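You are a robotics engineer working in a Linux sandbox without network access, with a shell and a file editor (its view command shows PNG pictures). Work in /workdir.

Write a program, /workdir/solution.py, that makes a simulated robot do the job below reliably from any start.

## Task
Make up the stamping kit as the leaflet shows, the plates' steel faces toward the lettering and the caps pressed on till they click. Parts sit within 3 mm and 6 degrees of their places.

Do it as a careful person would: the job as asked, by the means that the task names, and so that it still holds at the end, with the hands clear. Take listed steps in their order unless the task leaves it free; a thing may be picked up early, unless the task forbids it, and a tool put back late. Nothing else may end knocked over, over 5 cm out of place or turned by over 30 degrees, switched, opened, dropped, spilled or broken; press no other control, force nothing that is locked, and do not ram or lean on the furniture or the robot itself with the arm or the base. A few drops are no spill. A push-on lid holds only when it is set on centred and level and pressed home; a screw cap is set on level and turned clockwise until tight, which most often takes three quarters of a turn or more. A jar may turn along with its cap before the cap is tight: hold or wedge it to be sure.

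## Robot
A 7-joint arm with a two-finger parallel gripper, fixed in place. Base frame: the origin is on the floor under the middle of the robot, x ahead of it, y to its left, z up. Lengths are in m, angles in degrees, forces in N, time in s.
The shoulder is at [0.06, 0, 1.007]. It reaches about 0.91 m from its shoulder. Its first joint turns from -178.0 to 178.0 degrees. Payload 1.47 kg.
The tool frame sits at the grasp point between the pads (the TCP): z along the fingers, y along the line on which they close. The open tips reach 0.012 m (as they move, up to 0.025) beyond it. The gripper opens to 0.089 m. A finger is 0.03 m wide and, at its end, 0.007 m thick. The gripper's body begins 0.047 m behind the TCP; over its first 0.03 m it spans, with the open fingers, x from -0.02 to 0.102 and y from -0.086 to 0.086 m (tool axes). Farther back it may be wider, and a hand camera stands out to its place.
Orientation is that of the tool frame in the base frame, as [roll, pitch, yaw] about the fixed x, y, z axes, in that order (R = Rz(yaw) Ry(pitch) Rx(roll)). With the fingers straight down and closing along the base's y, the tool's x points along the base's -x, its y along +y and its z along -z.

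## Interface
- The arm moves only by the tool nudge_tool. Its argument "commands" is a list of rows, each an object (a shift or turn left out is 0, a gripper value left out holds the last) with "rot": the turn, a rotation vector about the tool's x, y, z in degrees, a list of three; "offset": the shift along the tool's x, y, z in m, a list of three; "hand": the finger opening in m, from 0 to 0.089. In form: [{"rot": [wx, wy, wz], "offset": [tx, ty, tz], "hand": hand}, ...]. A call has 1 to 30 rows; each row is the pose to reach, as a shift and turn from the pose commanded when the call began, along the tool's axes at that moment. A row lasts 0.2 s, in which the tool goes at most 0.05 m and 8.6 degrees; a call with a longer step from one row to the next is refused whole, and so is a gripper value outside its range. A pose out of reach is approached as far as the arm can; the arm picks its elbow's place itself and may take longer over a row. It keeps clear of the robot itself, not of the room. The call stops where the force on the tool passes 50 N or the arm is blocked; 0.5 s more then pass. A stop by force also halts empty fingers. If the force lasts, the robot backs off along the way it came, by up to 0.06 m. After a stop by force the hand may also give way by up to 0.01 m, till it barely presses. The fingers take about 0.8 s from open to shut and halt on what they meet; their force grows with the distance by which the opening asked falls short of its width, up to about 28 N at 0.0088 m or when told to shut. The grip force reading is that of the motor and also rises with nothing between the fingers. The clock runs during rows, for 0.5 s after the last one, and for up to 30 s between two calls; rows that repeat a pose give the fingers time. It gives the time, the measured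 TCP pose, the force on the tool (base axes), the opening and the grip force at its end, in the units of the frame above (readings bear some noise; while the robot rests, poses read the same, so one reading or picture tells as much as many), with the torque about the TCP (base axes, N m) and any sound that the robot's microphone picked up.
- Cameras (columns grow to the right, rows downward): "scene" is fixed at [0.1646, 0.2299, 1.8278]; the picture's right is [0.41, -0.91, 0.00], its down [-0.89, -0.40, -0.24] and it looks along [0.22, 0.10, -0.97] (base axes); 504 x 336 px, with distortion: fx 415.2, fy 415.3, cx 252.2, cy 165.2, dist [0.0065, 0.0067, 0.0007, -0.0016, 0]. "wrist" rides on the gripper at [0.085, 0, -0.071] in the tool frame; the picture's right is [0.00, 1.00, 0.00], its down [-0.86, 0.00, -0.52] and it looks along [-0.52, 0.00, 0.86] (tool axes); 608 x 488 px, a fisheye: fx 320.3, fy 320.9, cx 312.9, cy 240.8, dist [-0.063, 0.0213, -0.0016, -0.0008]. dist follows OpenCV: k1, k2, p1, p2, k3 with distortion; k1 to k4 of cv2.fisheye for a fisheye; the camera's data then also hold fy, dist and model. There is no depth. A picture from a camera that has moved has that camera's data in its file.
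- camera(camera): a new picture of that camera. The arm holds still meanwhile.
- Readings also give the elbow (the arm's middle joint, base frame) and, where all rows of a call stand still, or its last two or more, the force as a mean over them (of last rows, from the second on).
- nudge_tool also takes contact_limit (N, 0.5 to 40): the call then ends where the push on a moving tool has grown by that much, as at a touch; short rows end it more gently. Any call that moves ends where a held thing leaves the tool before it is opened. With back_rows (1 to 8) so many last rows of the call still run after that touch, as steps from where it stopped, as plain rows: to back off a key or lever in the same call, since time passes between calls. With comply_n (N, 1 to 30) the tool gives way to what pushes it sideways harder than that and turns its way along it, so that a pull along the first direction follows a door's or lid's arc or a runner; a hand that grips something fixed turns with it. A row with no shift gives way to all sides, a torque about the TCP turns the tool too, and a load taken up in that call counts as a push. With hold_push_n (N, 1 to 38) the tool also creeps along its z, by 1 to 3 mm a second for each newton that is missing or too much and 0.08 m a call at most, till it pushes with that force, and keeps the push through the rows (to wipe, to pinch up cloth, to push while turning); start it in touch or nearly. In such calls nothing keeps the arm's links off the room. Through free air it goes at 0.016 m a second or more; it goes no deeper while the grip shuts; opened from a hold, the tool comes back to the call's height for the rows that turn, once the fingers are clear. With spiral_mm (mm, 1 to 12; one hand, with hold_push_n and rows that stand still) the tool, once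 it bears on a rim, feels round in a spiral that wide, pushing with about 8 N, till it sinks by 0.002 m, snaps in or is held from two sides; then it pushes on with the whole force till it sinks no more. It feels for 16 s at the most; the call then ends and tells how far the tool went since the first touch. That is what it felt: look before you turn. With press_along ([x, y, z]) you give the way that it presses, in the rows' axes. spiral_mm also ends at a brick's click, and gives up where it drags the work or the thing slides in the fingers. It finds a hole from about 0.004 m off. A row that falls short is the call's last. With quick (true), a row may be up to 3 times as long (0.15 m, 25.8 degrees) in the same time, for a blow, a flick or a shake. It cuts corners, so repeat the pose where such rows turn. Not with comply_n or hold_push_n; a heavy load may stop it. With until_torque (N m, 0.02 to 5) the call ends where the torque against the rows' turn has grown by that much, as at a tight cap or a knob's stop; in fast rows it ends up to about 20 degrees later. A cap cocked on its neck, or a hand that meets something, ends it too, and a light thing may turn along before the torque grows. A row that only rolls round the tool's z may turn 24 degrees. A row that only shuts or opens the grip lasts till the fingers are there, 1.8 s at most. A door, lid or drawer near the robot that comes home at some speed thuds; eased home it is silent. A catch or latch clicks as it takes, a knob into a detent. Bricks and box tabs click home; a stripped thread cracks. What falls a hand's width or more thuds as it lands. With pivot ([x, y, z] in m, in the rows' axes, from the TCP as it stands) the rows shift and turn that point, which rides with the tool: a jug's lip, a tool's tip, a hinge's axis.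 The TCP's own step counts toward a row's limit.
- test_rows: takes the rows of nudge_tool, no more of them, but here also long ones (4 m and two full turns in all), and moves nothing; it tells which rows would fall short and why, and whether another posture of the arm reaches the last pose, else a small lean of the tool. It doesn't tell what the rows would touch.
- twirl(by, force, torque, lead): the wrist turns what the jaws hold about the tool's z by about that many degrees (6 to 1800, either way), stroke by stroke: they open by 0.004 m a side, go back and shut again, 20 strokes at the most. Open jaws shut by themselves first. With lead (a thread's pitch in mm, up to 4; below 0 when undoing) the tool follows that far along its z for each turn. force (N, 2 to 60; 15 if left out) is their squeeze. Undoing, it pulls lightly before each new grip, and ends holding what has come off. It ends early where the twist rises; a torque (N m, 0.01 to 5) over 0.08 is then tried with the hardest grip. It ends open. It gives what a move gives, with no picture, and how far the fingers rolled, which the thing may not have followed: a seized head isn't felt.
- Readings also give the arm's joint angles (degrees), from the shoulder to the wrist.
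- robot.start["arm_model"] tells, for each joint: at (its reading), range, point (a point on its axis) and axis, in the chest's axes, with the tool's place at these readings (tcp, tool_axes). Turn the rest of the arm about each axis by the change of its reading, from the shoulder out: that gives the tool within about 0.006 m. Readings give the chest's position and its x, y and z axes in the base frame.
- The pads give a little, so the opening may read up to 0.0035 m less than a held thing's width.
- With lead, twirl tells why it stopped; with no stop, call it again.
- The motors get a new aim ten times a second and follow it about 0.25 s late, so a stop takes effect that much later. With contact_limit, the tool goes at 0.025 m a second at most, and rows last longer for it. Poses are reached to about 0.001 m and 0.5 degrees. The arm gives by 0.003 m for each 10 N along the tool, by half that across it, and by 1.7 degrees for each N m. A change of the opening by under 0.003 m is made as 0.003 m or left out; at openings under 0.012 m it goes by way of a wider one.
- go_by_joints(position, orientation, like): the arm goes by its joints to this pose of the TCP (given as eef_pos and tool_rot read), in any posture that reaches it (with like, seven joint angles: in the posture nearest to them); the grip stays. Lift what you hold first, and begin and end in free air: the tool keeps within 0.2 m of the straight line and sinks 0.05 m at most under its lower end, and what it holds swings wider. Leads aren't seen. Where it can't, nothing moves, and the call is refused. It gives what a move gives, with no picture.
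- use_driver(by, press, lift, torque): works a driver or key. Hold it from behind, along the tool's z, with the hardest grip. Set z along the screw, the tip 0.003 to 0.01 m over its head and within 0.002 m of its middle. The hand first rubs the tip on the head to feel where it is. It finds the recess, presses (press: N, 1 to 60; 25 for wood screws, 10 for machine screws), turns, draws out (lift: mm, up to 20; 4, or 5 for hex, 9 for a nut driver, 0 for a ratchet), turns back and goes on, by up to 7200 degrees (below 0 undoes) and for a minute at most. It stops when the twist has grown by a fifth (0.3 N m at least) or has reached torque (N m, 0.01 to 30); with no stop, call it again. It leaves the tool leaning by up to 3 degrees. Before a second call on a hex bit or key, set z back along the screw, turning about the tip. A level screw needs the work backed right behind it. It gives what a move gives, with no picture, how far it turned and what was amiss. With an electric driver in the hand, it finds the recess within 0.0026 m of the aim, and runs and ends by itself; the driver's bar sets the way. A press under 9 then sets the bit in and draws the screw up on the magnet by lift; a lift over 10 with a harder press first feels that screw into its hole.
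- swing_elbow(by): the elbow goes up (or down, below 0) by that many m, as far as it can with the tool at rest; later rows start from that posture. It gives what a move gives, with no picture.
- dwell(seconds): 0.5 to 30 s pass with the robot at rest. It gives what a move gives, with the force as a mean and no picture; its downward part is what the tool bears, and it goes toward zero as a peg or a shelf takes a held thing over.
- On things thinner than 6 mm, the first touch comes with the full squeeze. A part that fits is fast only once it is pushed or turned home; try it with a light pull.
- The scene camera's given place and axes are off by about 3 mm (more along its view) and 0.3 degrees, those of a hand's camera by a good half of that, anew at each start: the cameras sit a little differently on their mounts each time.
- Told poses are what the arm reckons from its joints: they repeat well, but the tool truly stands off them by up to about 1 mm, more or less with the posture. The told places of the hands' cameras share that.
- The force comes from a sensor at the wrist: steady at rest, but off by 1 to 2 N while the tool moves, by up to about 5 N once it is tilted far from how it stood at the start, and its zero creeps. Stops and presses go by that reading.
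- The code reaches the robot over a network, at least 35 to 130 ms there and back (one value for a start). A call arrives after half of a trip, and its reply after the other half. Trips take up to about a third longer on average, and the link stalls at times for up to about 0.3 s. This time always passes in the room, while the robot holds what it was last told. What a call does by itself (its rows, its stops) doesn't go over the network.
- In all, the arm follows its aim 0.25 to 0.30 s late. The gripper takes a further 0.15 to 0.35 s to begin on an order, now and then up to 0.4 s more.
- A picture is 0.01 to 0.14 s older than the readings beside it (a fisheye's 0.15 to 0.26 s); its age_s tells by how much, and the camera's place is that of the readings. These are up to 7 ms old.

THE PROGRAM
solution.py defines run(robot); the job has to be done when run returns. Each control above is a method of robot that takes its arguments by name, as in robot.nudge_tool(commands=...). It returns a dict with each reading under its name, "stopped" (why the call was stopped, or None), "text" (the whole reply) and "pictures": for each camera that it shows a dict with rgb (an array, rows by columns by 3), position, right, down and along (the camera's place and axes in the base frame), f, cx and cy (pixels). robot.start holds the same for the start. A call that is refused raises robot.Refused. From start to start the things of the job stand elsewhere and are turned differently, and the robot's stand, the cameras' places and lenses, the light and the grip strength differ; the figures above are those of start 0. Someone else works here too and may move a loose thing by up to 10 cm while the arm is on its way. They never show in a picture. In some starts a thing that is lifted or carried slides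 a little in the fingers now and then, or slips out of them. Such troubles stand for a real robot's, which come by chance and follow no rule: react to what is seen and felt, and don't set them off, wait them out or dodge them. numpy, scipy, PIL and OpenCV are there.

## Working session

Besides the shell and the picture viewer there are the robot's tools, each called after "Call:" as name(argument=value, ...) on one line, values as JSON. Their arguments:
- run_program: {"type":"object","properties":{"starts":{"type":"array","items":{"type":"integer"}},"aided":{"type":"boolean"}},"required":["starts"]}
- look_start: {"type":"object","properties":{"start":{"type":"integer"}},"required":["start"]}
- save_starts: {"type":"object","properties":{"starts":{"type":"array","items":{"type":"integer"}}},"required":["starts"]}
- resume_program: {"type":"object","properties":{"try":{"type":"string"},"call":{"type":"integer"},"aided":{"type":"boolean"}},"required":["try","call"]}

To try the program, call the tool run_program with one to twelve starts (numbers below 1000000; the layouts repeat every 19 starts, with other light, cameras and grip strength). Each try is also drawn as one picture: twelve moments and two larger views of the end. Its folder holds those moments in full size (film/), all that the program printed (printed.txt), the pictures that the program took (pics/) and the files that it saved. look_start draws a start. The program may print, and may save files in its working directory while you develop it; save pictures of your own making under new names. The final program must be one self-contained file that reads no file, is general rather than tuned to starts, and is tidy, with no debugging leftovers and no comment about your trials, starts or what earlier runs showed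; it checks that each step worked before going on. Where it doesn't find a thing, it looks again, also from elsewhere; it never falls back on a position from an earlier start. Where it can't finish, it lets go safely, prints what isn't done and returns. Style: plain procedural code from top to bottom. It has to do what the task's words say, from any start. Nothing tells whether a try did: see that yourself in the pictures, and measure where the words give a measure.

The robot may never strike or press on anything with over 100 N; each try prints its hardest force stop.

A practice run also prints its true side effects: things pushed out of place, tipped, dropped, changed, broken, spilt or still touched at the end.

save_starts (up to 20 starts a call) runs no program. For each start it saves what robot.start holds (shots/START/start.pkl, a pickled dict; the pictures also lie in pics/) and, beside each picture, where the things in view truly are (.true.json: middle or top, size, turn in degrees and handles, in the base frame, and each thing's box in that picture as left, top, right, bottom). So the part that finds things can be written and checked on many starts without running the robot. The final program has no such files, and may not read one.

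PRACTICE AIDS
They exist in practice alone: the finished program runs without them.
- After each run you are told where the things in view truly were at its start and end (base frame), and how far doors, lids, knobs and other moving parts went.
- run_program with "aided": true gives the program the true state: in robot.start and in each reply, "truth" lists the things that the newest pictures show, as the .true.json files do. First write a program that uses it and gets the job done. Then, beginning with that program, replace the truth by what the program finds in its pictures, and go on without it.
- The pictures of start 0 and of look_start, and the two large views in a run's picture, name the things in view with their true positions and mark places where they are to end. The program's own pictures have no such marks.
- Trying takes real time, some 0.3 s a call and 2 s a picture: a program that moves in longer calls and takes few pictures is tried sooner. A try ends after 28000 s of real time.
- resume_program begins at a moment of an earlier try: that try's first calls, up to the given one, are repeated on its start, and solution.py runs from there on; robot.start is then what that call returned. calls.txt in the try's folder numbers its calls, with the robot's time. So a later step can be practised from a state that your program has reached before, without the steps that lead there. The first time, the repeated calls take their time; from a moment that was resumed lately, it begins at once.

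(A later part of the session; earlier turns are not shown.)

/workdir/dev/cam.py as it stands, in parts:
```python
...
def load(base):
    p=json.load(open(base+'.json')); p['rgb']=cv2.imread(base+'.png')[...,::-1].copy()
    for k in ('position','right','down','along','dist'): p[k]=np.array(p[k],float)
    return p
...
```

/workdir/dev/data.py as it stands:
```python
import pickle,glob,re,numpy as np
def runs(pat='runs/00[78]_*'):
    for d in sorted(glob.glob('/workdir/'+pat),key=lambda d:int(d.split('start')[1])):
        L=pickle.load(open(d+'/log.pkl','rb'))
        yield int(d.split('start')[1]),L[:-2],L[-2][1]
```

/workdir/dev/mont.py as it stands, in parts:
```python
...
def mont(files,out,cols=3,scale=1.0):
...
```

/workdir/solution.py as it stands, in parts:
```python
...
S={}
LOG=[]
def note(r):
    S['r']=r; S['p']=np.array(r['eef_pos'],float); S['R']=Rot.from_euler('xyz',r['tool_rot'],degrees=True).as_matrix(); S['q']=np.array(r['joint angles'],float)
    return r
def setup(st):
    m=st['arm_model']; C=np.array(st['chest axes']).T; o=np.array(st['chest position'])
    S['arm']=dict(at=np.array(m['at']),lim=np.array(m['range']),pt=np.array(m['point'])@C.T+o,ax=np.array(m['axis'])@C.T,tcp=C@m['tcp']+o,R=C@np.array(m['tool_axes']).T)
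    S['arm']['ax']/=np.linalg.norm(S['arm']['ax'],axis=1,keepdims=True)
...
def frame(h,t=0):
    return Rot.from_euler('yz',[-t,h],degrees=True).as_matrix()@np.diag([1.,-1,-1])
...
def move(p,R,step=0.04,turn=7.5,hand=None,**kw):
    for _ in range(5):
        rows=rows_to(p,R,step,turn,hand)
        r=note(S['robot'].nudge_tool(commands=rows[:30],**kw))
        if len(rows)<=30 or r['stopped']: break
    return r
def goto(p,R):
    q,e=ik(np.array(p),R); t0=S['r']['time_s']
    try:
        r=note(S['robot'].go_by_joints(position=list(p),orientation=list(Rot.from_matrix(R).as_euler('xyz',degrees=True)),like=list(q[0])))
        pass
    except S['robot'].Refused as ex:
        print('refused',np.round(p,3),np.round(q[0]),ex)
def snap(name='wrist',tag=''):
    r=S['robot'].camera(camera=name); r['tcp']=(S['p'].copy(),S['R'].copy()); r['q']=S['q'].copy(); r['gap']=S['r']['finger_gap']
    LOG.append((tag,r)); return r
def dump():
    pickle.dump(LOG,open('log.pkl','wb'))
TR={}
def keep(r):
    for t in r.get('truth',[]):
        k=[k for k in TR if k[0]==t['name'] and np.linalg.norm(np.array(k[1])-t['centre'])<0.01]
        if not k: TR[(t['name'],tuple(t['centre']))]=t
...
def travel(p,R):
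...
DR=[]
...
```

View /workdir/start0/pics/000_scene.png

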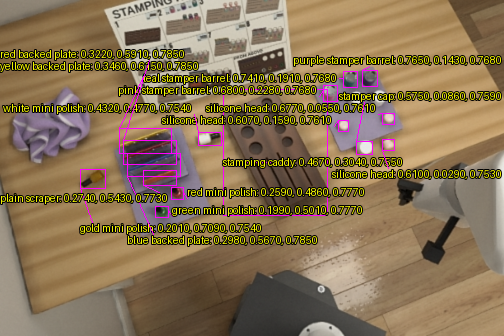

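View /workdir/start0/pics/000_wrist.png

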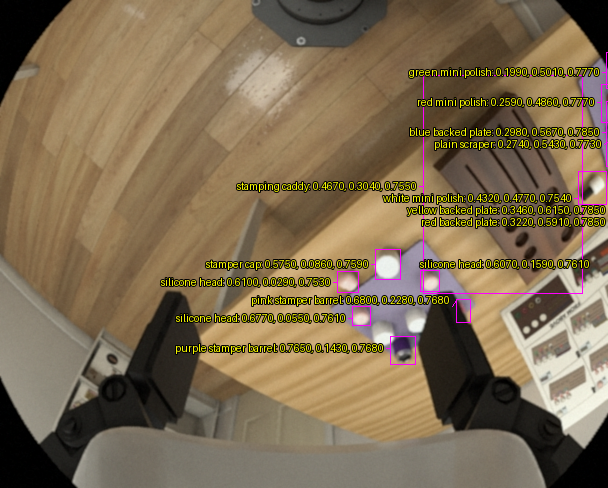

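```bash
cd /workdir && cat dev/tab.py; python3 - <<'E'
import json
t=json.load(open('shots/0/pics/000_scene.true.json'))
print(json.dumps(t)[:1500])
E
ls runs/008_start21 runs/008_start21/pics | head -30; cat dev/kin0.py | head -5
```

```text
import json,pickle,numpy as np
for s in range(19):
    T={}
    for c in ('scene','wrist'):
        for t in json.load(open(f'shots/{s}/pics/000_{c}.true.json'))['things']:
            T[(t['name'],tuple(t['centre']))]=t
    st=pickle.load(open(f'shots/{s}/start.pkl','rb'))
    print('==',s,'eef',st['eef_pos'],st['tool_rot'],'chest',st['chest position'],'n',len(T), 'wf %.0f'%st['pictures']['wrist']['f'], st['pictures']['wrist']['model'])
    for (n,c),t in sorted(T.items()):
        if t['tilt']>2 or n in('stamping caddy','red backed plate') :
            print('   ',n,c,'r=%.2f'%np.hypot(c[0]-.06,c[1]),t['yaw'],t['tilt'],t['foot_top_z'])
    print('    rmax %.2f rmin %.2f'%(max(np.hypot(c[0]-.06,c[1]) for n,c in T),min(np.hypot(c[0]-.06,c[1]) for n,c in T)))
{"time_s": 0.0, "things": [{"name": "stamping caddy", "centre": [0.467, 0.304, 0.755], "size": [0.304, 0.16, 0.03], "yaw": 50.0, "tilt": 0, "foot_top_z": [0.74, 0.77], "box": [223, 89, 327, 215]}, {"name": "teal stamper barrel", "centre": [0.741, 0.191, 0.768], "size": [0.034, 0.034, 0.04], "yaw": -139.0, "tilt": 0, "foot_top_z": [0.748, 0.788], "box": [343, 71, 357, 87]}, {"name": "silicone head", "centre": [0.607, 0.159, 0.761], "size": [0.027, 0.027, 0.025], "yaw": -131.0, "tilt": 0, "foot_top_z": [0.748, 0.773], "box": [338, 120, 348, 131]}, {"name": "purple stamper barrel", "centre": [0.765, 0.143, 0.768], "size": [0.034, 0.034, 0.04], "yaw": -45.0, "tilt": 0, "foot_top_z": [0.748, 0.788], "box": [362, 70, 377, 86]}, {"name": "silicone head", "centre": [0.61, 0.029, 0.753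], "size": [0.027, 0.027, 0.025], "yaw": -41.0, "tilt": 90, "foot_top_z": [0.736, 0.77], "box": [382, 139, 394, 150]}, {"name": "pink stamper barrel", "centre": [0.68, 0.228, 0.768], "size": [0.034, 0.034, 0.04], "yaw": -45.0, "tilt": 0, "foot_top_z": [0.748, 0.788], "box": [323, 85, 337, 101]}, {"name": "silicone head", "centre": [0.677, 0.055, 0.761], "size": [0.027, 0.027, 0.025], "yaw": -45.0, "tilt": 0, "foot_top_z": [0.748, 0.773], "box": [382, 113, 394, 124]}, {"name": "white mini polish", "centre": [0.432, 0.477, 0.754], "size": [0.027, 0.027, 0.058], "yaw": -140.0, "tilt": 90, "foot_top_z": [0.735, 0.772], "box": [198, 132, 221, 145]}, {"name": "gold mini polish", "centre": [0.201, 0.709, 0.754]
runs/008_start21:
calls.txt
film
film.png
log.pkl
pics
printed.txt
solution.py

runs/008_start21/pics:
000_scene.json
000_scene.png
000_wrist.json
000_wrist.png
003_wrist.json
003_wrist.png
006_wrist.json
006_wrist.png
008_wrist.json
008_wrist.png
010_wrist.json
010_wrist.png
014_wrist.json
014_wrist.png
017_wrist.json
017_wrist.png
019_wrist.json
019_wrist.png
022_wrist.json
022_wrist.png
import pickle, math, time
import numpy as np, cv2
from scipy.spatial.transform import Rotation as Rot
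S={}
LOG=[]
```

```bash
cd /workdir && python3 - <<'E'
import sys; sys.path.insert(0,'dev')
from data import *; from mont import mont
ims=[]
for s,L,T in runs():
    if s in (19,20):
        ims+=[r['pictures']['wrist']['rgb'][...,::-1] for tag,r in L if tag=='survey'][1:]
mont(ims,'/tmp/a.png',3)
E
```

```text
(no output)
```

View /tmp/a.png

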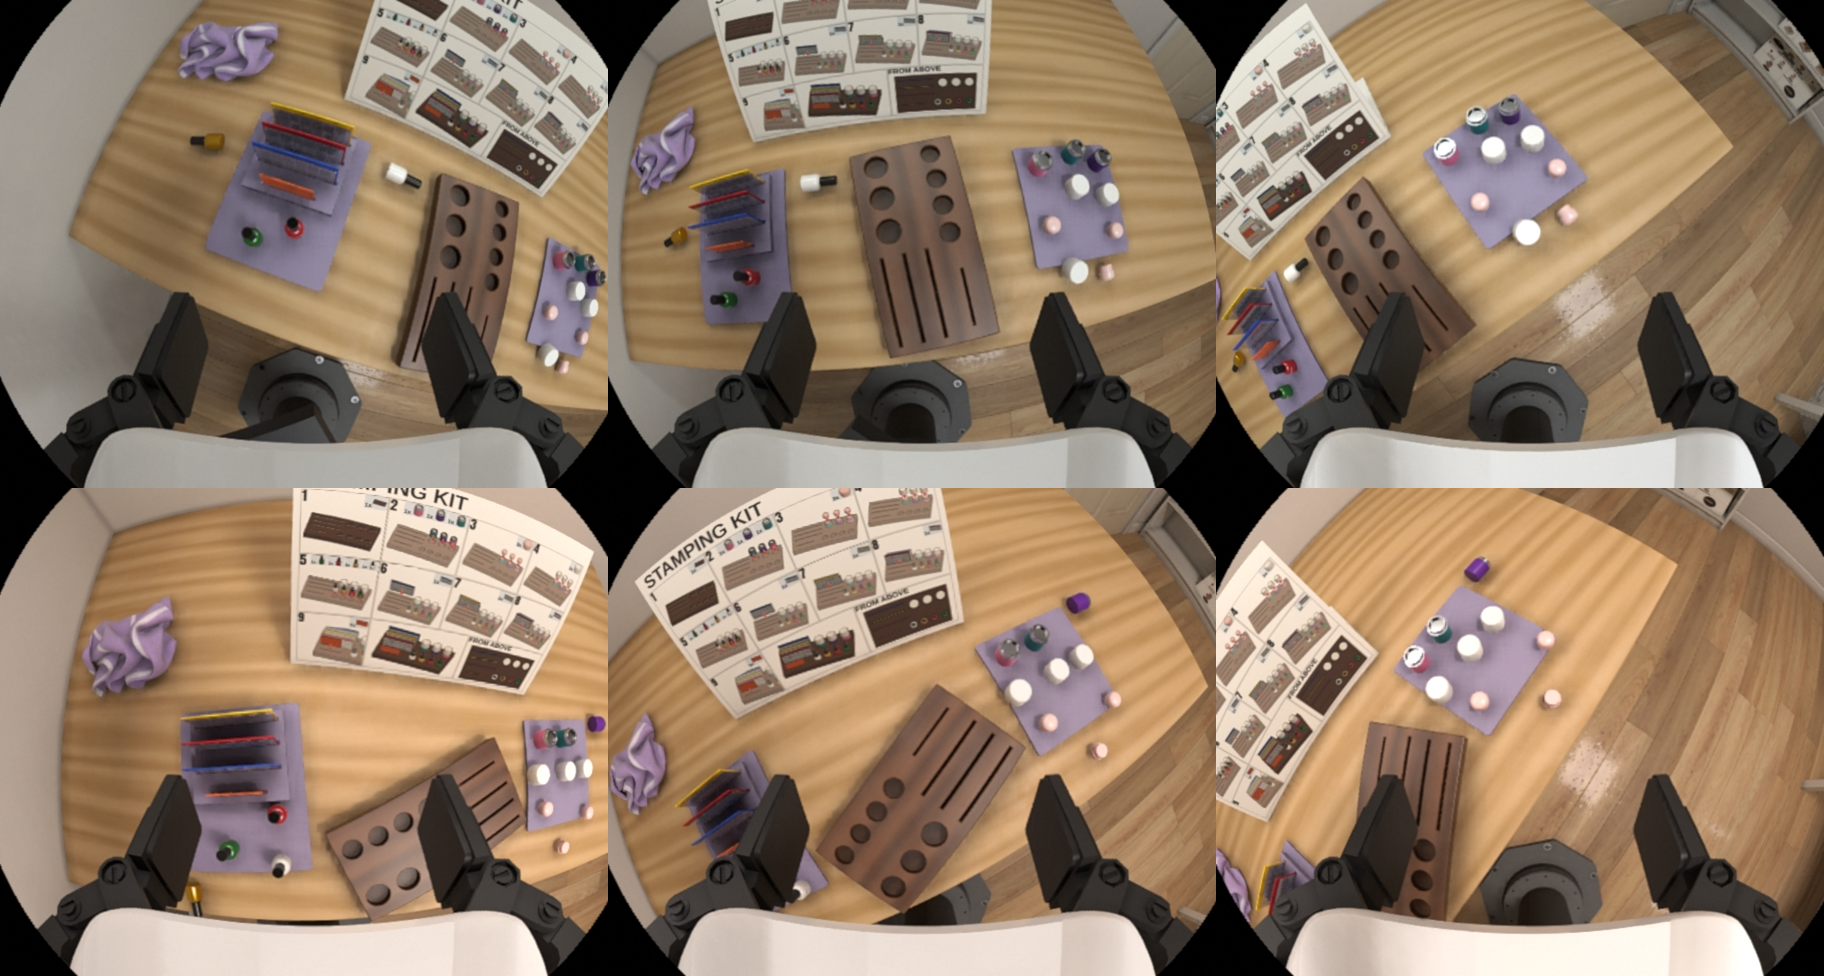

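```bash
cd /workdir && python3 dev/tab.py | sed 's/chest.*n / n /; s/wf.*//' | cut -c1-150
```

```text
== 0 eef [0.3978, -0.0247, 1.0613] [180.0, -0.1, 179.9]  n 16 
    gold mini polish (0.201, 0.709, 0.754) r=0.72 59.0 90 [0.734, 0.773]
    red backed plate (0.322, 0.591, 0.785) r=0.65 -45.0 0 [0.748, 0.822]
    silicone head (0.61, 0.029, 0.753) r=0.55 -41.0 90 [0.736, 0.77]
    stamper cap (0.575, 0.086, 0.759) r=0.52 32.0 18 [0.739, 0.779]
    stamping caddy (0.467, 0.304, 0.755) r=0.51 50.0 0 [0.74, 0.77]
    white mini polish (0.432, 0.477, 0.754) r=0.60 -140.0 90 [0.735, 0.772]
    rmax 0.72 rmin 0.51
== 1 eef [0.4573, 0.0726, 1.0055] [180.0, 0.0, 180.0]  n 16 
    gold mini polish (0.301, 0.181, 0.753) r=0.30 -86.0 90 [0.736, 0.77]
    purple stamper barrel (0.569, -0.615, 0.757) r=0.80 0.0 90 [0.737, 0.777]
    red backed plate (0.547, 0.101, 0.785) r=0.50 -86.0 0 [0.748, 0.822]
    silicone head (0.333, -0.482, 0.753) r=0.55 169.0 180 [0.74, 0.765]
    stamping caddy (0.413, -0.195, 0.755) r=0.40 115.0 0 [0.74, 0.77]
    rmax 0.80 rmin 0.30
== 2 eef [0.394, 0.3607, 1.0856] [180.0, 0.0, 179.9]  n 16 
    gold mini polish (0.16, 0.407, 0.753) r=0.42 132.0 90 [0.736, 0.77]
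    purple stamper barrel (0.827, 0.101, 0.757) r=0.77 44.0 90 [0.737, 0.777]
    red backed plate (0.322, 0.591, 0.785) r=0.65 -45.0 0 [0.748, 0.822]
    red mini polish (0.412, 0.468, 0.753) r=0.59 41.0 90 [0.734, 0.772]
    stamping caddy (0.453, 0.312, 0.755) r=0.50 3.0 0 [0.74, 0.77]
    rmax 0.77 rmin 0.42
== 3 eef [0.4564, 0.2052, 0.9986] [-180.0, 0.1, 180.0]  n 16 
    red backed plate (0.555, 0.196, 0.785) r=0.53 -87.0 0 [0.748, 0.822]
    stamping caddy (0.449, -0.115, 0.755) r=0.41 32.0 0 [0.74, 0.77]
    white mini polish (0.489, 0.047, 0.753) r=0.43 3.0 90 [0.734, 0.772]
    rmax 0.70 rmin 0.38
== 4 eef [0.4711, 0.0216, 1.057] [180.0, 0.0, 180.0]  n 16 
    gold mini polish (0.271, 0.214, 0.753) r=0.30 130.0 90 [0.734, 0.772]
    red backed plate (0.393, 0.45, 0.785) r=0.56 -45.0 0 [0.748, 0.822]
    silicone head (0.62, 0.046, 0.753) r=0.56 -132.0 90 [0.736, 0.77]
    stamper cap (0.672, 0.067, 0.76) r=0.62 64.0 24 [0.738, 0.783]
    stamping caddy (0.549, 0.215, 0.755) r=0.53 -44.0 0 [0.74, 0.77]
    rmax 0.78 rmin 0.30
== 5 eef [0.4791, 0.0051, 1.0357] [-179.9, 0.0, 179.9]  n 16 
    purple stamper barrel (0.862, 0.1, 0.764) r=0.81 -32.0 20 [0.738, 0.79]
    red backed plate (0.368, 0.548, 0.785) r=0.63 -43.0 0 [0.748, 0.822]
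    silicone head (0.584, 0.033, 0.753) r=0.53 -130.0 180 [0.74, 0.765]
    stamping caddy (0.462, 0.325, 0.755) r=0.52 -126.0 0 [0.74, 0.77]
    rmax 0.81 rmin 0.48
== 6 eef [0.3923, 0.1267, 1.0978] [-180.0, 0.0, -180.0]  n 16 
    gold mini polish (0.249, 0.221, 0.754) r=0.29 -88.0 90 [0.735, 0.772]
    red backed plate (0.496, 0.14, 0.785) r=0.46 -90.0 0 [0.748, 0.822]
    silicone head (0.301, -0.386, 0.754) r=0.46 -81.0 90 [0.737, 0.77]
    stamping caddy (0.407, -0.14, 0.755) r=0.37 117.0 0 [0.74, 0.77]
    rmax 0.66 rmin 0.28
== 7 eef [0.4736, -0.1597, 1.0449] [180.0, 0.0, -180.0]  n 16 
    gold mini polish (0.398, 0.287, 0.754) r=0.44 177.0 90 [0.737, 0.77]
    red backed plate (0.548, 0.136, 0.785) r=0.51 -93.0 0 [0.748, 0.822]
    red mini polish (0.378, -0.006, 0.753) r=0.32 -2.0 90 [0.736, 0.77]
    silicone head (0.361, -0.488, 0.753) r=0.57 93.0 90 [0.736, 0.77]
    stamping caddy (0.494, -0.14, 0.755) r=0.46 -91.0 0 [0.74, 0.77]
    rmax 0.67 rmin 0.32
== 8 eef [0.3735, 0.1183, 1.0476] [180.0, 0.1, 180.0]  n 16 
    gold mini polish (0.405, 0.349, 0.754) r=0.49 -16.0 90 [0.74, 0.767]
    red backed plate (0.491, 0.194, 0.785) r=0.47 -90.0 0 [0.748, 0.822]
    silicone head (0.266, -0.384, 0.754) r=0.44 -100.0 90 [0.737, 0.77]
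    stamping caddy (0.44, -0.095, 0.755) r=0.39 -90.0 0 [0.74, 0.77]
    rmax 0.62 rmin 0.27
== 9 eef [0.1971, 0.3052, 1.0888] [-180.0, 0.0, -180.0]  n 16 
    red backed plate (0.277, 0.58, 0.785) r=0.62 -39.0 0 [0.748, 0.822]
    silicone head (0.495, 0.052, 0.753) r=0.44 35.0 180 [0.74, 0.765]
    stamping caddy (0.45, 0.264, 0.755) r=0.47 34.0 0 [0.74, 0.77]
    rmax 0.68 rmin 0.44
== 10 eef [0.5178, -0.0054, 0.9971] [179.9, 0.0, -180.0]  n 16 
    red backed plate (0.358, 0.556, 0.785) r=0.63 -45.0 0 [0.748, 0.822]
    red mini polish (0.331, 0.341, 0.766) r=0.44 70.0 56 [0.734, 0.798]
    stamping caddy (0.464, 0.334, 0.755) r=0.52 -135.0 0 [0.74, 0.77]
    rmax 0.78 rmin 0.44
== 11 eef [0.4445, 0.1274, 1.0052] [180.0, -0.1, -180.0]  n 16 
    red backed plate (0.549, 0.152, 0.785) r=0.51 -80.0 0 [0.748, 0.822]
    red mini polish (0.497, 0.007, 0.754) r=0.44 -122.0 90 [0.735, 0.772]
    silicone head (0.333, -0.438, 0.753) r=0.52 4.0 180 [0.74, 0.765]
    stamping caddy (0.465, -0.096, 0.755) r=0.42 -7.0 0 [0.74, 0.77]
    rmax 0.73 rmin 0.34
== 12 eef [0.309, 0.3487, 0.9956] [-180.0, 0.0, -180.0]  n 16 
    red backed plate (0.398, 0.453, 0.785) r=0.57 -43.0 0 [0.748, 0.822]
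    red mini polish (0.456, 0.334, 0.769) r=0.52 -19.0 43 [0.737, 0.802]
    silicone head (0.665, -0.098, 0.753) r=0.61 141.0 90 [0.736, 0.77]
    stamping caddy (0.542, 0.182, 0.755) r=0.52 141.0 0 [0.74, 0.77]
    rmax 0.79 rmin 0.39
== 13 eef [0.4085, -0.1769, 1.0732] [-180.0, 0.0, -180.0]  n 16 
    gold mini polish (0.444, 0.23, 0.754) r=0.45 -176.0 90 [0.736, 0.771]
    red backed plate (0.496, 0.09, 0.785) r=0.45 -90.0 0 [0.748, 0.822]
    red mini polish (0.406, -0.031, 0.769) r=0.35 -170.0 45 [0.736, 0.801]
    silicone head (0.301, -0.491, 0.753) r=0.55 -88.0 90 [0.736, 0.77]
    stamping caddy (0.44, -0.195, 0.755) r=0.43 -90.0 0 [0.74, 0.77]
    white mini polish (0.347, -0.064, 0.753) r=0.29 1.0 90 [0.736, 0.77]
    rmax 0.65 rmin 0.29
== 14 eef [0.0885, 0.3965, 1.0908] [180.0, 0.0, -180.0]  n 16 
    red backed plate (0.252, 0.591, 0.785) r=0.62 -45.0 0 [0.748, 0.822]
    silicone head (0.484, 0.188, 0.753) r=0.46 47.0 90 [0.736, 0.77]
    stamping caddy (0.39, 0.355, 0.755) r=0.48 -45.0 0 [0.74, 0.77]
    rmax 0.65 rmin 0.46
== 15 eef [0.4191, 0.1967, 1.0483] [180.0, 0.0, -180.0]  n 16 
    red backed plate (0.315, 0.592, 0.785) r=0.64 -44.0 0 [0.748, 0.822]
    stamping caddy (0.455, 0.332, 0.755) r=0.52 32.0 0 [0.74, 0.77]
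    teal stamper barrel (0.534, 0.125, 0.764) r=0.49 -140.0 20 [0.739, 0.789]
    white mini polish (0.302, 0.374, 0.753) r=0.45 -127.0 90 [0.736, 0.77]
    rmax 0.71 rmin 0.45
== 16 eef [0.2277, 0.3021, 1.0627] [180.0, 0.0, 180.0]  n 16 
    red backed plate (0.382, 0.524, 0.785) r=0.62 -42.0 0 [0.748, 0.822]
    stamping caddy (0.524, 0.271, 0.755) r=0.54 57.0 0 [0.74, 0.77]
    rmax 0.78 rmin 0.46
== 17 eef [0.4152, 0.1323, 1.0441] [-180.0, -0.1, -180.0]  n 16 
    gold mini polish (0.169, 0.639, 0.753) r=0.65 -134.0 90 [0.734, 0.772]
    red backed plate (0.358, 0.626, 0.785) r=0.69 -45.0 0 [0.748, 0.822]
    red mini polish (0.381, 0.42, 0.753) r=0.53 40.0 90 [0.736, 0.77]
    stamping caddy (0.539, 0.399, 0.755) r=0.62 -48.0 0 [0.74, 0.77]
    rmax 0.76 rmin 0.53
== 18 eef [0.4545, 0.1018, 1.0029] [-180.0, 0.0, 180.0]  n 16 
    purple stamper barrel (0.882, 0.122, 0.765) r=0.83 -108.0 23 [0.737, 0.792]
    red backed plate (0.391, 0.591, 0.785) r=0.68 -46.0 0 [0.748, 0.822]
    silicone head (0.661, 0.22, 0.756) r=0.64 155.0 57 [0.735, 0.776]
    stamper cap (0.684, 0.048, 0.759) r=0.63 -123.0 18 [0.739, 0.779]
    stamping caddy (0.555, 0.35, 0.755) r=0.61 -45.0 0 [0.74, 0.77]
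    white mini polish (0.479, 0.517, 0.771) r=0.67 -125.0 25 [0.738, 0.804]
    rmax 0.83 rmin 0.54
```

```bash
cd /workdir && ls runs/00[234]_start14/pics | head -80; cat runs/004_start14/printed.txt | head -20; python3 - <<'E'
import pickle
st=pickle.load(open('shots/0/start.pkl','rb'))
print(st.keys()); print(st['arm_model']); print({k:v for k,v in st['pictures']['wrist'].items() if k!='rgb'})
E
```

```text
runs/002_start14/pics:
000_scene.json
000_scene.png
000_wrist.json
000_wrist.png

runs/003_start14/pics:
000_scene.json
000_scene.png
000_wrist.json
000_wrist.png
003_wrist.json
003_wrist.png

runs/004_start14/pics:
000_scene.json
000_scene.png
000_wrist.json
000_wrist.png
003_wrist.json
003_wrist.png
006_wrist.json
006_wrist.png
008_wrist.json
008_wrist.png
010_wrist.json
010_wrist.png
013_wrist.json
013_wrist.png
015_wrist.json
015_wrist.png
017_wrist.json
017_wrist.png
021_wrist.json
021_wrist.png
024_wrist.json
024_wrist.png
026_wrist.json
026_wrist.png
028_wrist.json
028_wrist.png
030_wrist.json
030_wrist.png
034_wrist.json
034_wrist.png
036_wrist.json
036_wrist.png
039_wrist.json
039_wrist.png
041_wrist.json
041_wrist.png
043_wrist.json
043_wrist.png
044_scene.json
044_scene.png
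dict_keys(['stamping caddy', 'teal stamper barrel', 'silicone head', 'purple stamper barrel', 'pink stamper barrel', 'white mini polish', 'gold mini polish', 'red mini polish', 'green mini polish', 'blue backed plate', 'yellow backed plate', 'red backed plate', 'plain scraper', 'stamper cap'])
leaf err [ 0.0001  0.0006 -0.0004] None [79.6, -20.0, -29.6, 131.4, -18.7, 38.6, -164.4]
taken dict_keys(['stopped', 'text', 'taken', 'truth', 'pictures', 'tcp']) dict_keys(['stopped', 'text', 'time_s', 'eef_pos', 'tool_rot', 'ft_force', 'ft_torque', 'finger_gap', 'finger_force', 'joint angles', 'elbow', "joints allow a turn about the tool's z of", 'chest position', 'chest axes', 'truth', 'pictures']) time_s: 3.4
eef_pos: [0.3945, 0.36, 1.0491]
tool_rot: [-180.0, 28.6, -134.7]
ft_force: [0.3, -0.1, 0.1]
ft_torque: [0.03, 0.04, 0.03]
finger_gap: 0.0888
finger_force: 0.0
joint angles: [79.6, -20.0, -29.6, 131.4, -18.7, 38.6, -164.4]
elbow: [0.075, -0.061, 1.2978]
joints allow a turn about the tool's z of: [360.0, -40.0]
chest position: [-0.0002, -0.0, 1.007]
chest axes: [[1.0, 0.0, 0.0], [0.0, 1.0, -0.0001], [0.0, 0.0001, 1.0]] dict_keys([])
leaf hi err [0.0013 0.0004 0.0026] None [81.9, 23.3, -28.7, 91.5, 7.2, 39.2, -171.1]
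leaf hi err [-0.0019  0.0005 -0.0008] None [41.8, 17.6, 5.8, 97.2, -4.5, 36.2, -175.3]
leaf hi err [ 0.0013 -0.0008  0.0005] None [-4.7, 27.2, 48.4, 93.0, -23.8, 40.6, -175.2]
leaf lo err [-0.0001 -0.0006 -0.0002] None [-18.2, 27.8, 57.4, 111.2, -33.8, 32.6, -168.3]
leaf lo err [ 0.0004  0.0003 -0.0003] None [-4.5, 24.5, 55.2, 112.9, -38.0, 32.8, -152.5]
leaf lo err [-0.0002 -0.001  -0.0003] None [12.7, 26.3, 51.5, 108.3, -44.0, 37.5, -136.6]
dict_keys(['stopped', 'text', 'time_s', 'eef_pos', 'tool_rot', 'ft_force', 'ft_torque', 'finger_gap', 'finger_force', 'joint angles', 'elbow', 'chest position', 'chest axes', 'pictures', 'arm_model'])
{'at': [71.81, -52.84, -48.06, 124.27, -36.52, 95.79, -146.22], 'range': [[-175.0, 175.0], [-116.0, 118.0], [-175.0, 175.0], [-3.0, 181.0], [-175.0, 175.0], [-95.0, 178.0], [-175.0, 175.0]], 'point': [[0.06, 0.0, 0.0], [0.06, 0.0, 0.0], [-0.0129, -0.2218, 0.177], [0.0308, -0.2139, 0.205], [0.3349, -0.0669, 0.3011], [0.3349, -0.0669, 0.3011], [0.398, -0.0247, 0.2041]], 'axis': [[0.0, 0.0, 1.0], [-0.9501, 0.3121, 0.0], [-0.2487, -0.7571, 0.6041], [-0.4947, 0.6355, 0.5928], [0.8282, 0.5515, 0.1], [-0.5543, 0.8323, 0.0009], [-0.0012, 0.0002, -1.0]], 'slides': [False, False, False, False, False, False, False], 'tcp': [0.3979, -0.0247, 0.0543], 'tool_axes': [[-1.0, 0.002, 0.0012], [0.002, 1.0, 0.0002], [-0.0012, 0.0002, -1.0]]}
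{'position': array([ 0.3128, -0.0248,  1.1312]), 'right': array([ 2.5e-03,  1.0e+00, -3.0e-04]), 'down': array([ 0.8571, -0.0019,  0.515 ]), 'along': array([ 0.515 , -0.0015, -0.8571]), 'f': 320.3, 'cx': 312.9, 'cy': 240.8, 'fy': 320.9, 'dist': array([-0.063 ,  0.0213, -0.0016, -0.0008]), 'model': 'fisheye', 'age_s': 0.187}
```

```bash
cd /workdir && python3 - <<'E'
import sys; sys.path.insert(0,'dev')
from data import *; from mont import mont
import cv2
ims=[]
for s,L,T in runs():
    if s in (19,):
        print([t for t,r in L])
        for tag,r in L:
            if '@' in tag: ims.append(cv2.resize(r['pictures']['wrist']['rgb'][170:310,243:383,::-1],None,fx=2,fy=2,interpolation=cv2.INTER_CUBIC))
mont(ims,'/tmp/a.png',6)
E
```

```text
['survey', 'survey', 'survey', 'survey', 'caddy', 'caddy', 'caddy', 'caddy', 'rack', 'rack', 'rack', 'white mini polish@[0.448, 0.491, 0.754]', 'white mini polish@[0.448, 0.491, 0.754]', 'gold mini polish@[0.188, 0.688, 0.754]', 'gold mini polish@[0.188, 0.688, 0.754]', 'red mini polish@[0.259, 0.486, 0.777]', 'red mini polish@[0.259, 0.486, 0.777]', 'green mini polish@[0.199, 0.501, 0.777]', 'green mini polish@[0.199, 0.501, 0.777]', 'teal stamper barrel@[0.741, 0.191, 0.768]', 'teal stamper barrel@[0.741, 0.191, 0.768]', 'pink stamper barrel@[0.68, 0.228, 0.768]', 'pink stamper barrel@[0.68, 0.228, 0.768]', 'silicone head@[0.607, 0.159, 0.761]', 'silicone head@[0.607, 0.159, 0.761]', 'silicone head@[0.61, 0.029, 0.753]', 'silicone head@[0.61, 0.029, 0.753]', 'silicone head@[0.677, 0.055, 0.761]', 'stamper cap@[0.575, 0.086, 0.759]', 'stamper cap@[0.575, 0.086, 0.759]']
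```

View /tmp/a.png

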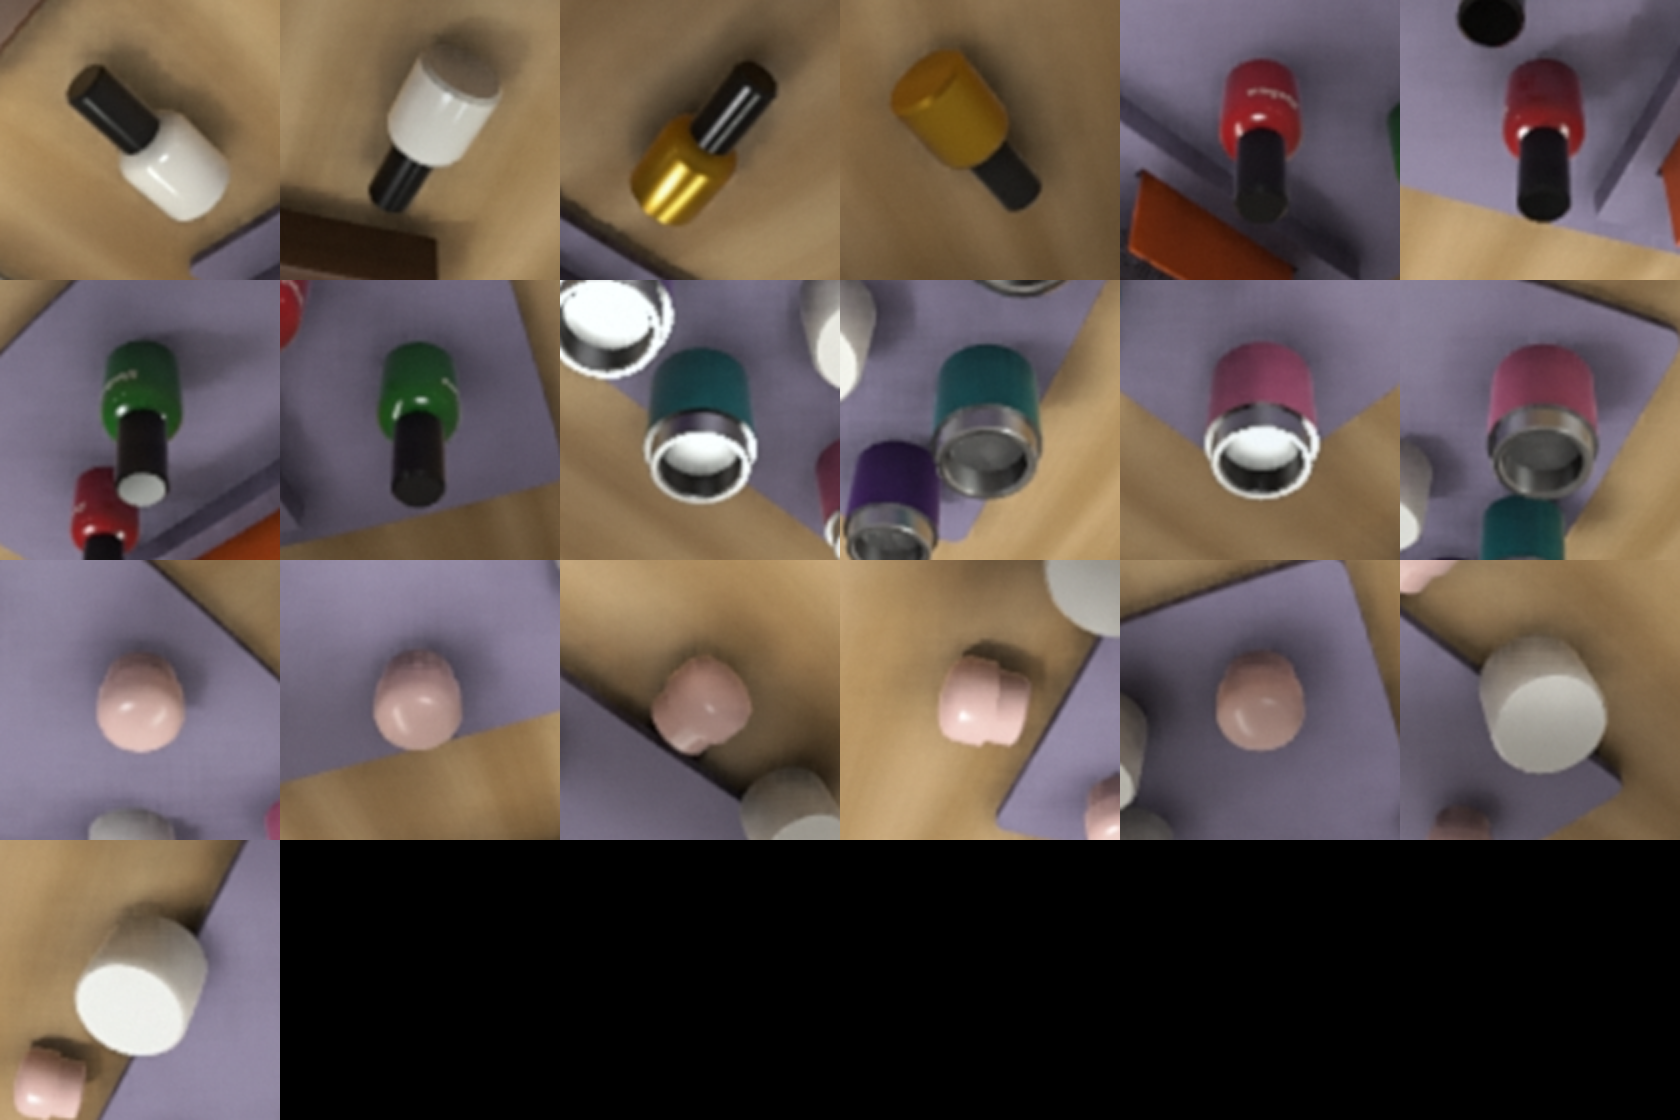

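```bash
cd /workdir && cp solution.py dev/collect0.py && python3 - <<'E'
src=open('dev/collect0.py').read()
head=src[:src.index('DR=[]')]
body='''DR=[]
def show(tag):
    r=S['r']; extra=[l for l in r['text'].split('\\n') if not l.startswith(('time_s','eef_pos','tool_rot','ft_','finger_','joint','elbow','chest'))]
    print('  ',tag,np.round(S['p'],4),'F',r['ft_force'],'gap',r['finger_gap'],r['finger_force'],'t',r['time_s'],r['stopped'],extra,[k for k in r if k not in ('stopped','text','time_s','eef_pos','tool_rot','ft_force','ft_torque','finger_gap','finger_force','joint angles','elbow','chest position','chest axes','truth','pictures') and not k.startswith('joints allow')])
def hold(n=2,**kw):
    return note(S['robot'].nudge_tool(commands=[dict(kw) for _ in range(n)]))
def settle(p,R):
    for _ in range(2):
        if np.linalg.norm(S['p']-p)>0.0002: move(p,R)
def run(robot):
    S['robot']=robot; note(robot.start); setup(robot.start); keep(robot.start)
    move([S['p'][0],S['p'][1],1.12],S['R'])
    cad=[t for t in TR.values() if t['name']=='stamping caddy'][0]; c=np.array(cad['centre']); cy=cad['yaw']
    az=np.degrees(np.arctan2(c[1],c[0]-0.06))
    for a in (az+28,az-28):
        p=np.array([0.06+0.42*np.cos(np.radians(a)),0.42*np.sin(np.radians(a)),1.10])
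        goto(p,frame(a,40)); keep(snap(tag='survey'))
    C=lambda x,y:c*[1,1,0]+Rot.from_euler('z',cy,degrees=True).apply([x,y,0])
    T=list(TR.values())
    azi=lambda p:np.degrees(np.arctan2(p[1],p[0]-.06))
    wrap=lambda a:(a+180)%360-180
    def one(t,tip,w,xy,ztop,press=None,flat=False,opening=.016):
        print(t['name'],t['centre'])
        p=np.array(t['centre']); p[2]=t['foot_top_z'][0]+tip+.0245
        T.remove(t)
        if flat:
            h=min((t['yaw'],t['yaw']+180),key=lambda h:max(abs(wrap(h-azi(p))),abs(wrap(h+cy-t['yaw']-azi(xy))))); h2=h+cy-t['yaw']
        else:
            def clear(h):
                y=frame(h)[:,1]
                return min(np.linalg.norm((p+s*y*.033-o['centre'])[:2]) for o in T for s in (1,-1))
            h=max(azi(p)+np.arange(-120,121,10),key=lambda h:min(clear(h),.05)-1e-6*abs(h-azi(p)))
            h2=min((cy,cy+180),key=lambda h:abs(wrap(h-azi(xy))))
        R=frame(h); R2=frame(h2)
        travel([p[0],p[1],.93],R); hold(1,hand=w+opening); 
        move(p+[0,0,.035],R); settle(p+[0,0,.035],R); snap(tag='pre '+t['name'])
        move(p,R,step=.005,contact_limit=6); show('down')
        hold(1,hand=0.); show('shut'); hold(3); show('shut2')
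        move([p[0],p[1],.93+.02*flat],R); hold(2); show('up'); snap(tag='hand '+t['name'])
        travel([xy[0],xy[1],.93+.02*flat],R2)
        q=np.array([xy[0],xy[1],ztop+tip+.0245+.006]); move(q,R2); settle(q,R2); show('hover'); snap(tag='hover '+t['name'])
        move(q-[0,0,.04],R2,step=.002,contact_limit=5); show('in'); print('   depth',round(q[2]-.006-S['p'][2],4))
        if press:
            for f in press:
                note(robot.nudge_tool(commands=[{}]*8,hold_push_n=f)); show('press %d'%f)
        snap(tag='in '+t['name'])
        hold(1,hand=w+.008); show('open'); 
        move(S['p']+[0,0,.04],R2); hold(2); r=snap(tag='after '+t['name'])
        print('   ',[(u['name'],u['centre'],u['tilt'],u['yaw'],u['foot_top_z']) for u in r['truth'] if np.linalg.norm((np.array(u['centre'])-xy)[:2])<.02])
        move([S['p'][0],S['p'][1],.93],R2)
    get=lambda n:[t for t in T if t['name'].startswith(n) and t['tilt']<3]
    for n,x in (('teal',.0241),('purple',.0743),('pink',.1243)): one(get(n)[0],.022,.034,C(x,.042),.77)
    for x,t in zip((.0241,.0743,.1243),get('silicone')): one(t,.0115,.027,C(x,.042),.80,press=(8,15) if x>.05 else None)
    for x,t in zip((.0241,.0743),get('stamper cap')): one(t,.008,.036,C(x,.042),.815,press=(8,15,25,35))
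    for n,x in (('white',.0043),('gold',.0454)): one(get(n)[0],.036,.0145,C(x,-.042),.77)
    for n,y in (('blue',.06),('yellow',.028),('red b',-.0043)): one(get(n)[0],.058,.003,C(-.075,y),.77,flat=True,opening=.013)
    one(get('plain')[0],.034,.002,C(-.09,-.0466),.77,flat=True,opening=.013)
    for h,el in ((az-100,59),(az+100,59),(az,75)):
        R=frame(h,el-59); cam=c-0.3*(R@np.array([-.5165,0,.8563])); travel(cam-R@np.array([.085,0,-.07]),R); hold(2); snap(tag='end')
    LOG.append(('truth',list(TR.values()))); LOG.append(('drift',DR))
    dump()
'''
open('solution.py','w').write(head+body)
E
```

```text
(no output)
```

Call:
run_program(starts=[14], aided=true)

```text
start 14: the program ran to its end; ended at 382 s after 310 calls; force stops 0; side effects: none; picture: runs/009_start14/film.png
truly, at the start (base frame, m): stamping caddy middle [0.39, 0.355, 0.755], turned -45.0 degrees; teal stamper barrel middle [0.657, 0.181, 0.768], turned -46.0 degrees; silicone head middle [0.484, 0.188, 0.753], turned 47.0 degrees; purple stamper barrel middle [0.698, 0.138, 0.768], turned -46.0 degrees; silicone head middle [0.567, 0.095, 0.761], turned -46.0 degrees; pink stamper barrel middle [0.618, 0.248, 0.768], turned 15.0 degrees; silicone head middle [0.621, 0.062, 0.761], turned 52.0 degrees; white mini polish middle [0.172, 0.48, 0.777], turned 42.0 degrees; gold mini polish middle [0.106, 0.573, 0.777], turned 9.0 degrees; red mini polish middle [0.233, 0.467, 0.777], turned 82.0 degrees; green mini polish middle [0.129, 0.501, 0.777], turned -45.0 degrees; blue backed plate middle [0.228, 0.567, 0.785], turned -45.0 degrees; yellow backed plate middle [0.276, 0.615, 0.785], turned -45.0 degrees; red backed plate middle [0.252, 0.591, 0.785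], turned -45.0 degrees; plain scraper middle [0.204, 0.543, 0.773], turned -45.0 degrees; stamper cap middle [0.57, 0.181, 0.762], turned -46.0 degrees
truly, at the end (base frame, m): stamping caddy middle [0.39, 0.355, 0.755], turned -45.0 degrees; teal stamper barrel middle [0.437, 0.369, 0.774], turned -72.0 degrees; silicone head middle [0.484, 0.188, 0.753], turned 47.0 degrees; purple stamper barrel middle [0.473, 0.333, 0.774], turned -103.0 degrees; pink stamper barrel middle [0.508, 0.298, 0.774], turned -55.0 degrees; silicone head middle [0.473, 0.333, 0.797], turned 0.0 degrees; white mini polish middle [0.363, 0.323, 0.783], turned 49.0 degrees; gold mini polish middle [0.393, 0.293, 0.783], turned -121.0 degrees; red mini polish middle [0.233, 0.467, 0.777], turned 82.0 degrees; green mini polish middle [0.129, 0.501, 0.777], turned -45.0 degrees; blue backed plate middle [0.378, 0.45, 0.791], turned -45.0 degrees; yellow backed plate middle [0.356, 0.428, 0.791], turned -45.0 degrees; red backed plate middle [0.335, 0.407, 0.791], turned -45.0 degrees; plain scraper middle [0.294, 0.385, 0.779], turned -45.0 degrees; stamper cap middle [0.437, 0.369, 0.8], turned -120.0 degrees; stamper cap middle [0.612, 0.138, 0.762], turned -46.0 degrees
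  [('yellow backed plate', [0.356, 0.428, 0.791], 0, -45.0, [0.754, 0.828])]
red backed plate [0.252, 0.591, 0.785]
   down [0.2527 0.5916 0.8302] F [0.8, -0.1, -0.8] gap 0.0158 0.1 t 318.2 None [] []
   shut [0.2528 0.5916 0.8302] F [0.4, -0.2, -0.6] gap 0.0026 22.3 t 319.6 None ['mean force: [0.59, -0.1, -0.57]'] ['mean force']
   shut2 [0.2528 0.5915 0.8302] F [0.4, -0.4, -0.7] gap 0.0026 22.1 t 320.8 None ['mean force: [0.44, -0.33, -0.64]'] ['mean force']
   up [0.2513 0.5906 0.9505] F [0.6, 0.0, -1.1] gap 0.0026 21.9 t 323.0 None ['mean force: [0.57, 0.02, -1.08]'] ['mean force']
   hover [0.3337 0.405  0.8584] F [0.7, 0.2, -1.0] gap 0.0026 21.7 t 327.7 None [] []
   in [0.3336 0.4054 0.8362] F [0.4, 0.0, -0.3] gap 0.0026 22.6 t 331.2 stopped in row 14: the force on the tool changed by as much as was asked; the commanded pose now lies on the row's line, as far along as the tool got ["stopped in row 14: the force on the tool changed by as much as was asked; the commanded pose now lies on the row's line, as far along as the tool got"] ['stopped in row 14']
   depth 0.0163
   open [0.3336 0.404  0.8362] F [0.6, 0.1, -0.6] gap 0.0109 0.1 t 332.5 None ['mean force: [0.57, 0.07, -0.52]'] ['mean force']
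    [('red backed plate', [0.335, 0.407, 0.791], 5, -45.0, [0.754, 0.828])]
plain scraper [0.204, 0.543, 0.773]
   down [0.2045 0.5422 0.8064] F [0.7, 0.1, -0.5] gap 0.0149 0.0 t 343.6 None [] []
   shut [0.2046 0.5432 0.8068] F [0.8, 0.3, -0.5] gap 0.002 21.2 t 344.8 None ['mean force: [0.7, 0.18, -0.47]'] ['mean force']
   shut2 [0.2046 0.5433 0.8068] F [0.8, 0.2, -0.4] gap 0.002 20.9 t 346.0 None ['mean force: [0.74, 0.2, -0.47]'] ['mean force']
   up [0.2034 0.5426 0.9498] F [0.7, 0.4, -0.8] gap 0.002 21.0 t 348.4 None ['mean force: [0.66, 0.29, -0.78]'] ['mean force']
   hover [0.2933 0.3855 0.8348] F [0.6, 0.3, -0.6] gap 0.002 21.1 t 354.9 None [] []
   in [0.2935 0.3854 0.8269] F [0.4, -0.2, -0.5] gap 0.002 21.6 t 356.8 stopped in row 6: the force on the tool changed by as much as was asked; the commanded pose now lies on the row's line, as far along as the tool got ["stopped in row 6: the force on the tool changed by as much as was asked; the commanded pose now lies on the row's line, as far along as the tool got"] ['stopped in row 6']
   depth 0.0016
   open [0.2935 0.3854 0.827 ] F [0.7, 0.2, -0.7] gap 0.0099 0.0 t 358.3 None ['mean force: [0.53, 0.16, -0.69]'] ['mean force']
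    [('plain scraper', [0.294, 0.385, 0.779], 0, -45.0, [0.754, 0.804])]
```

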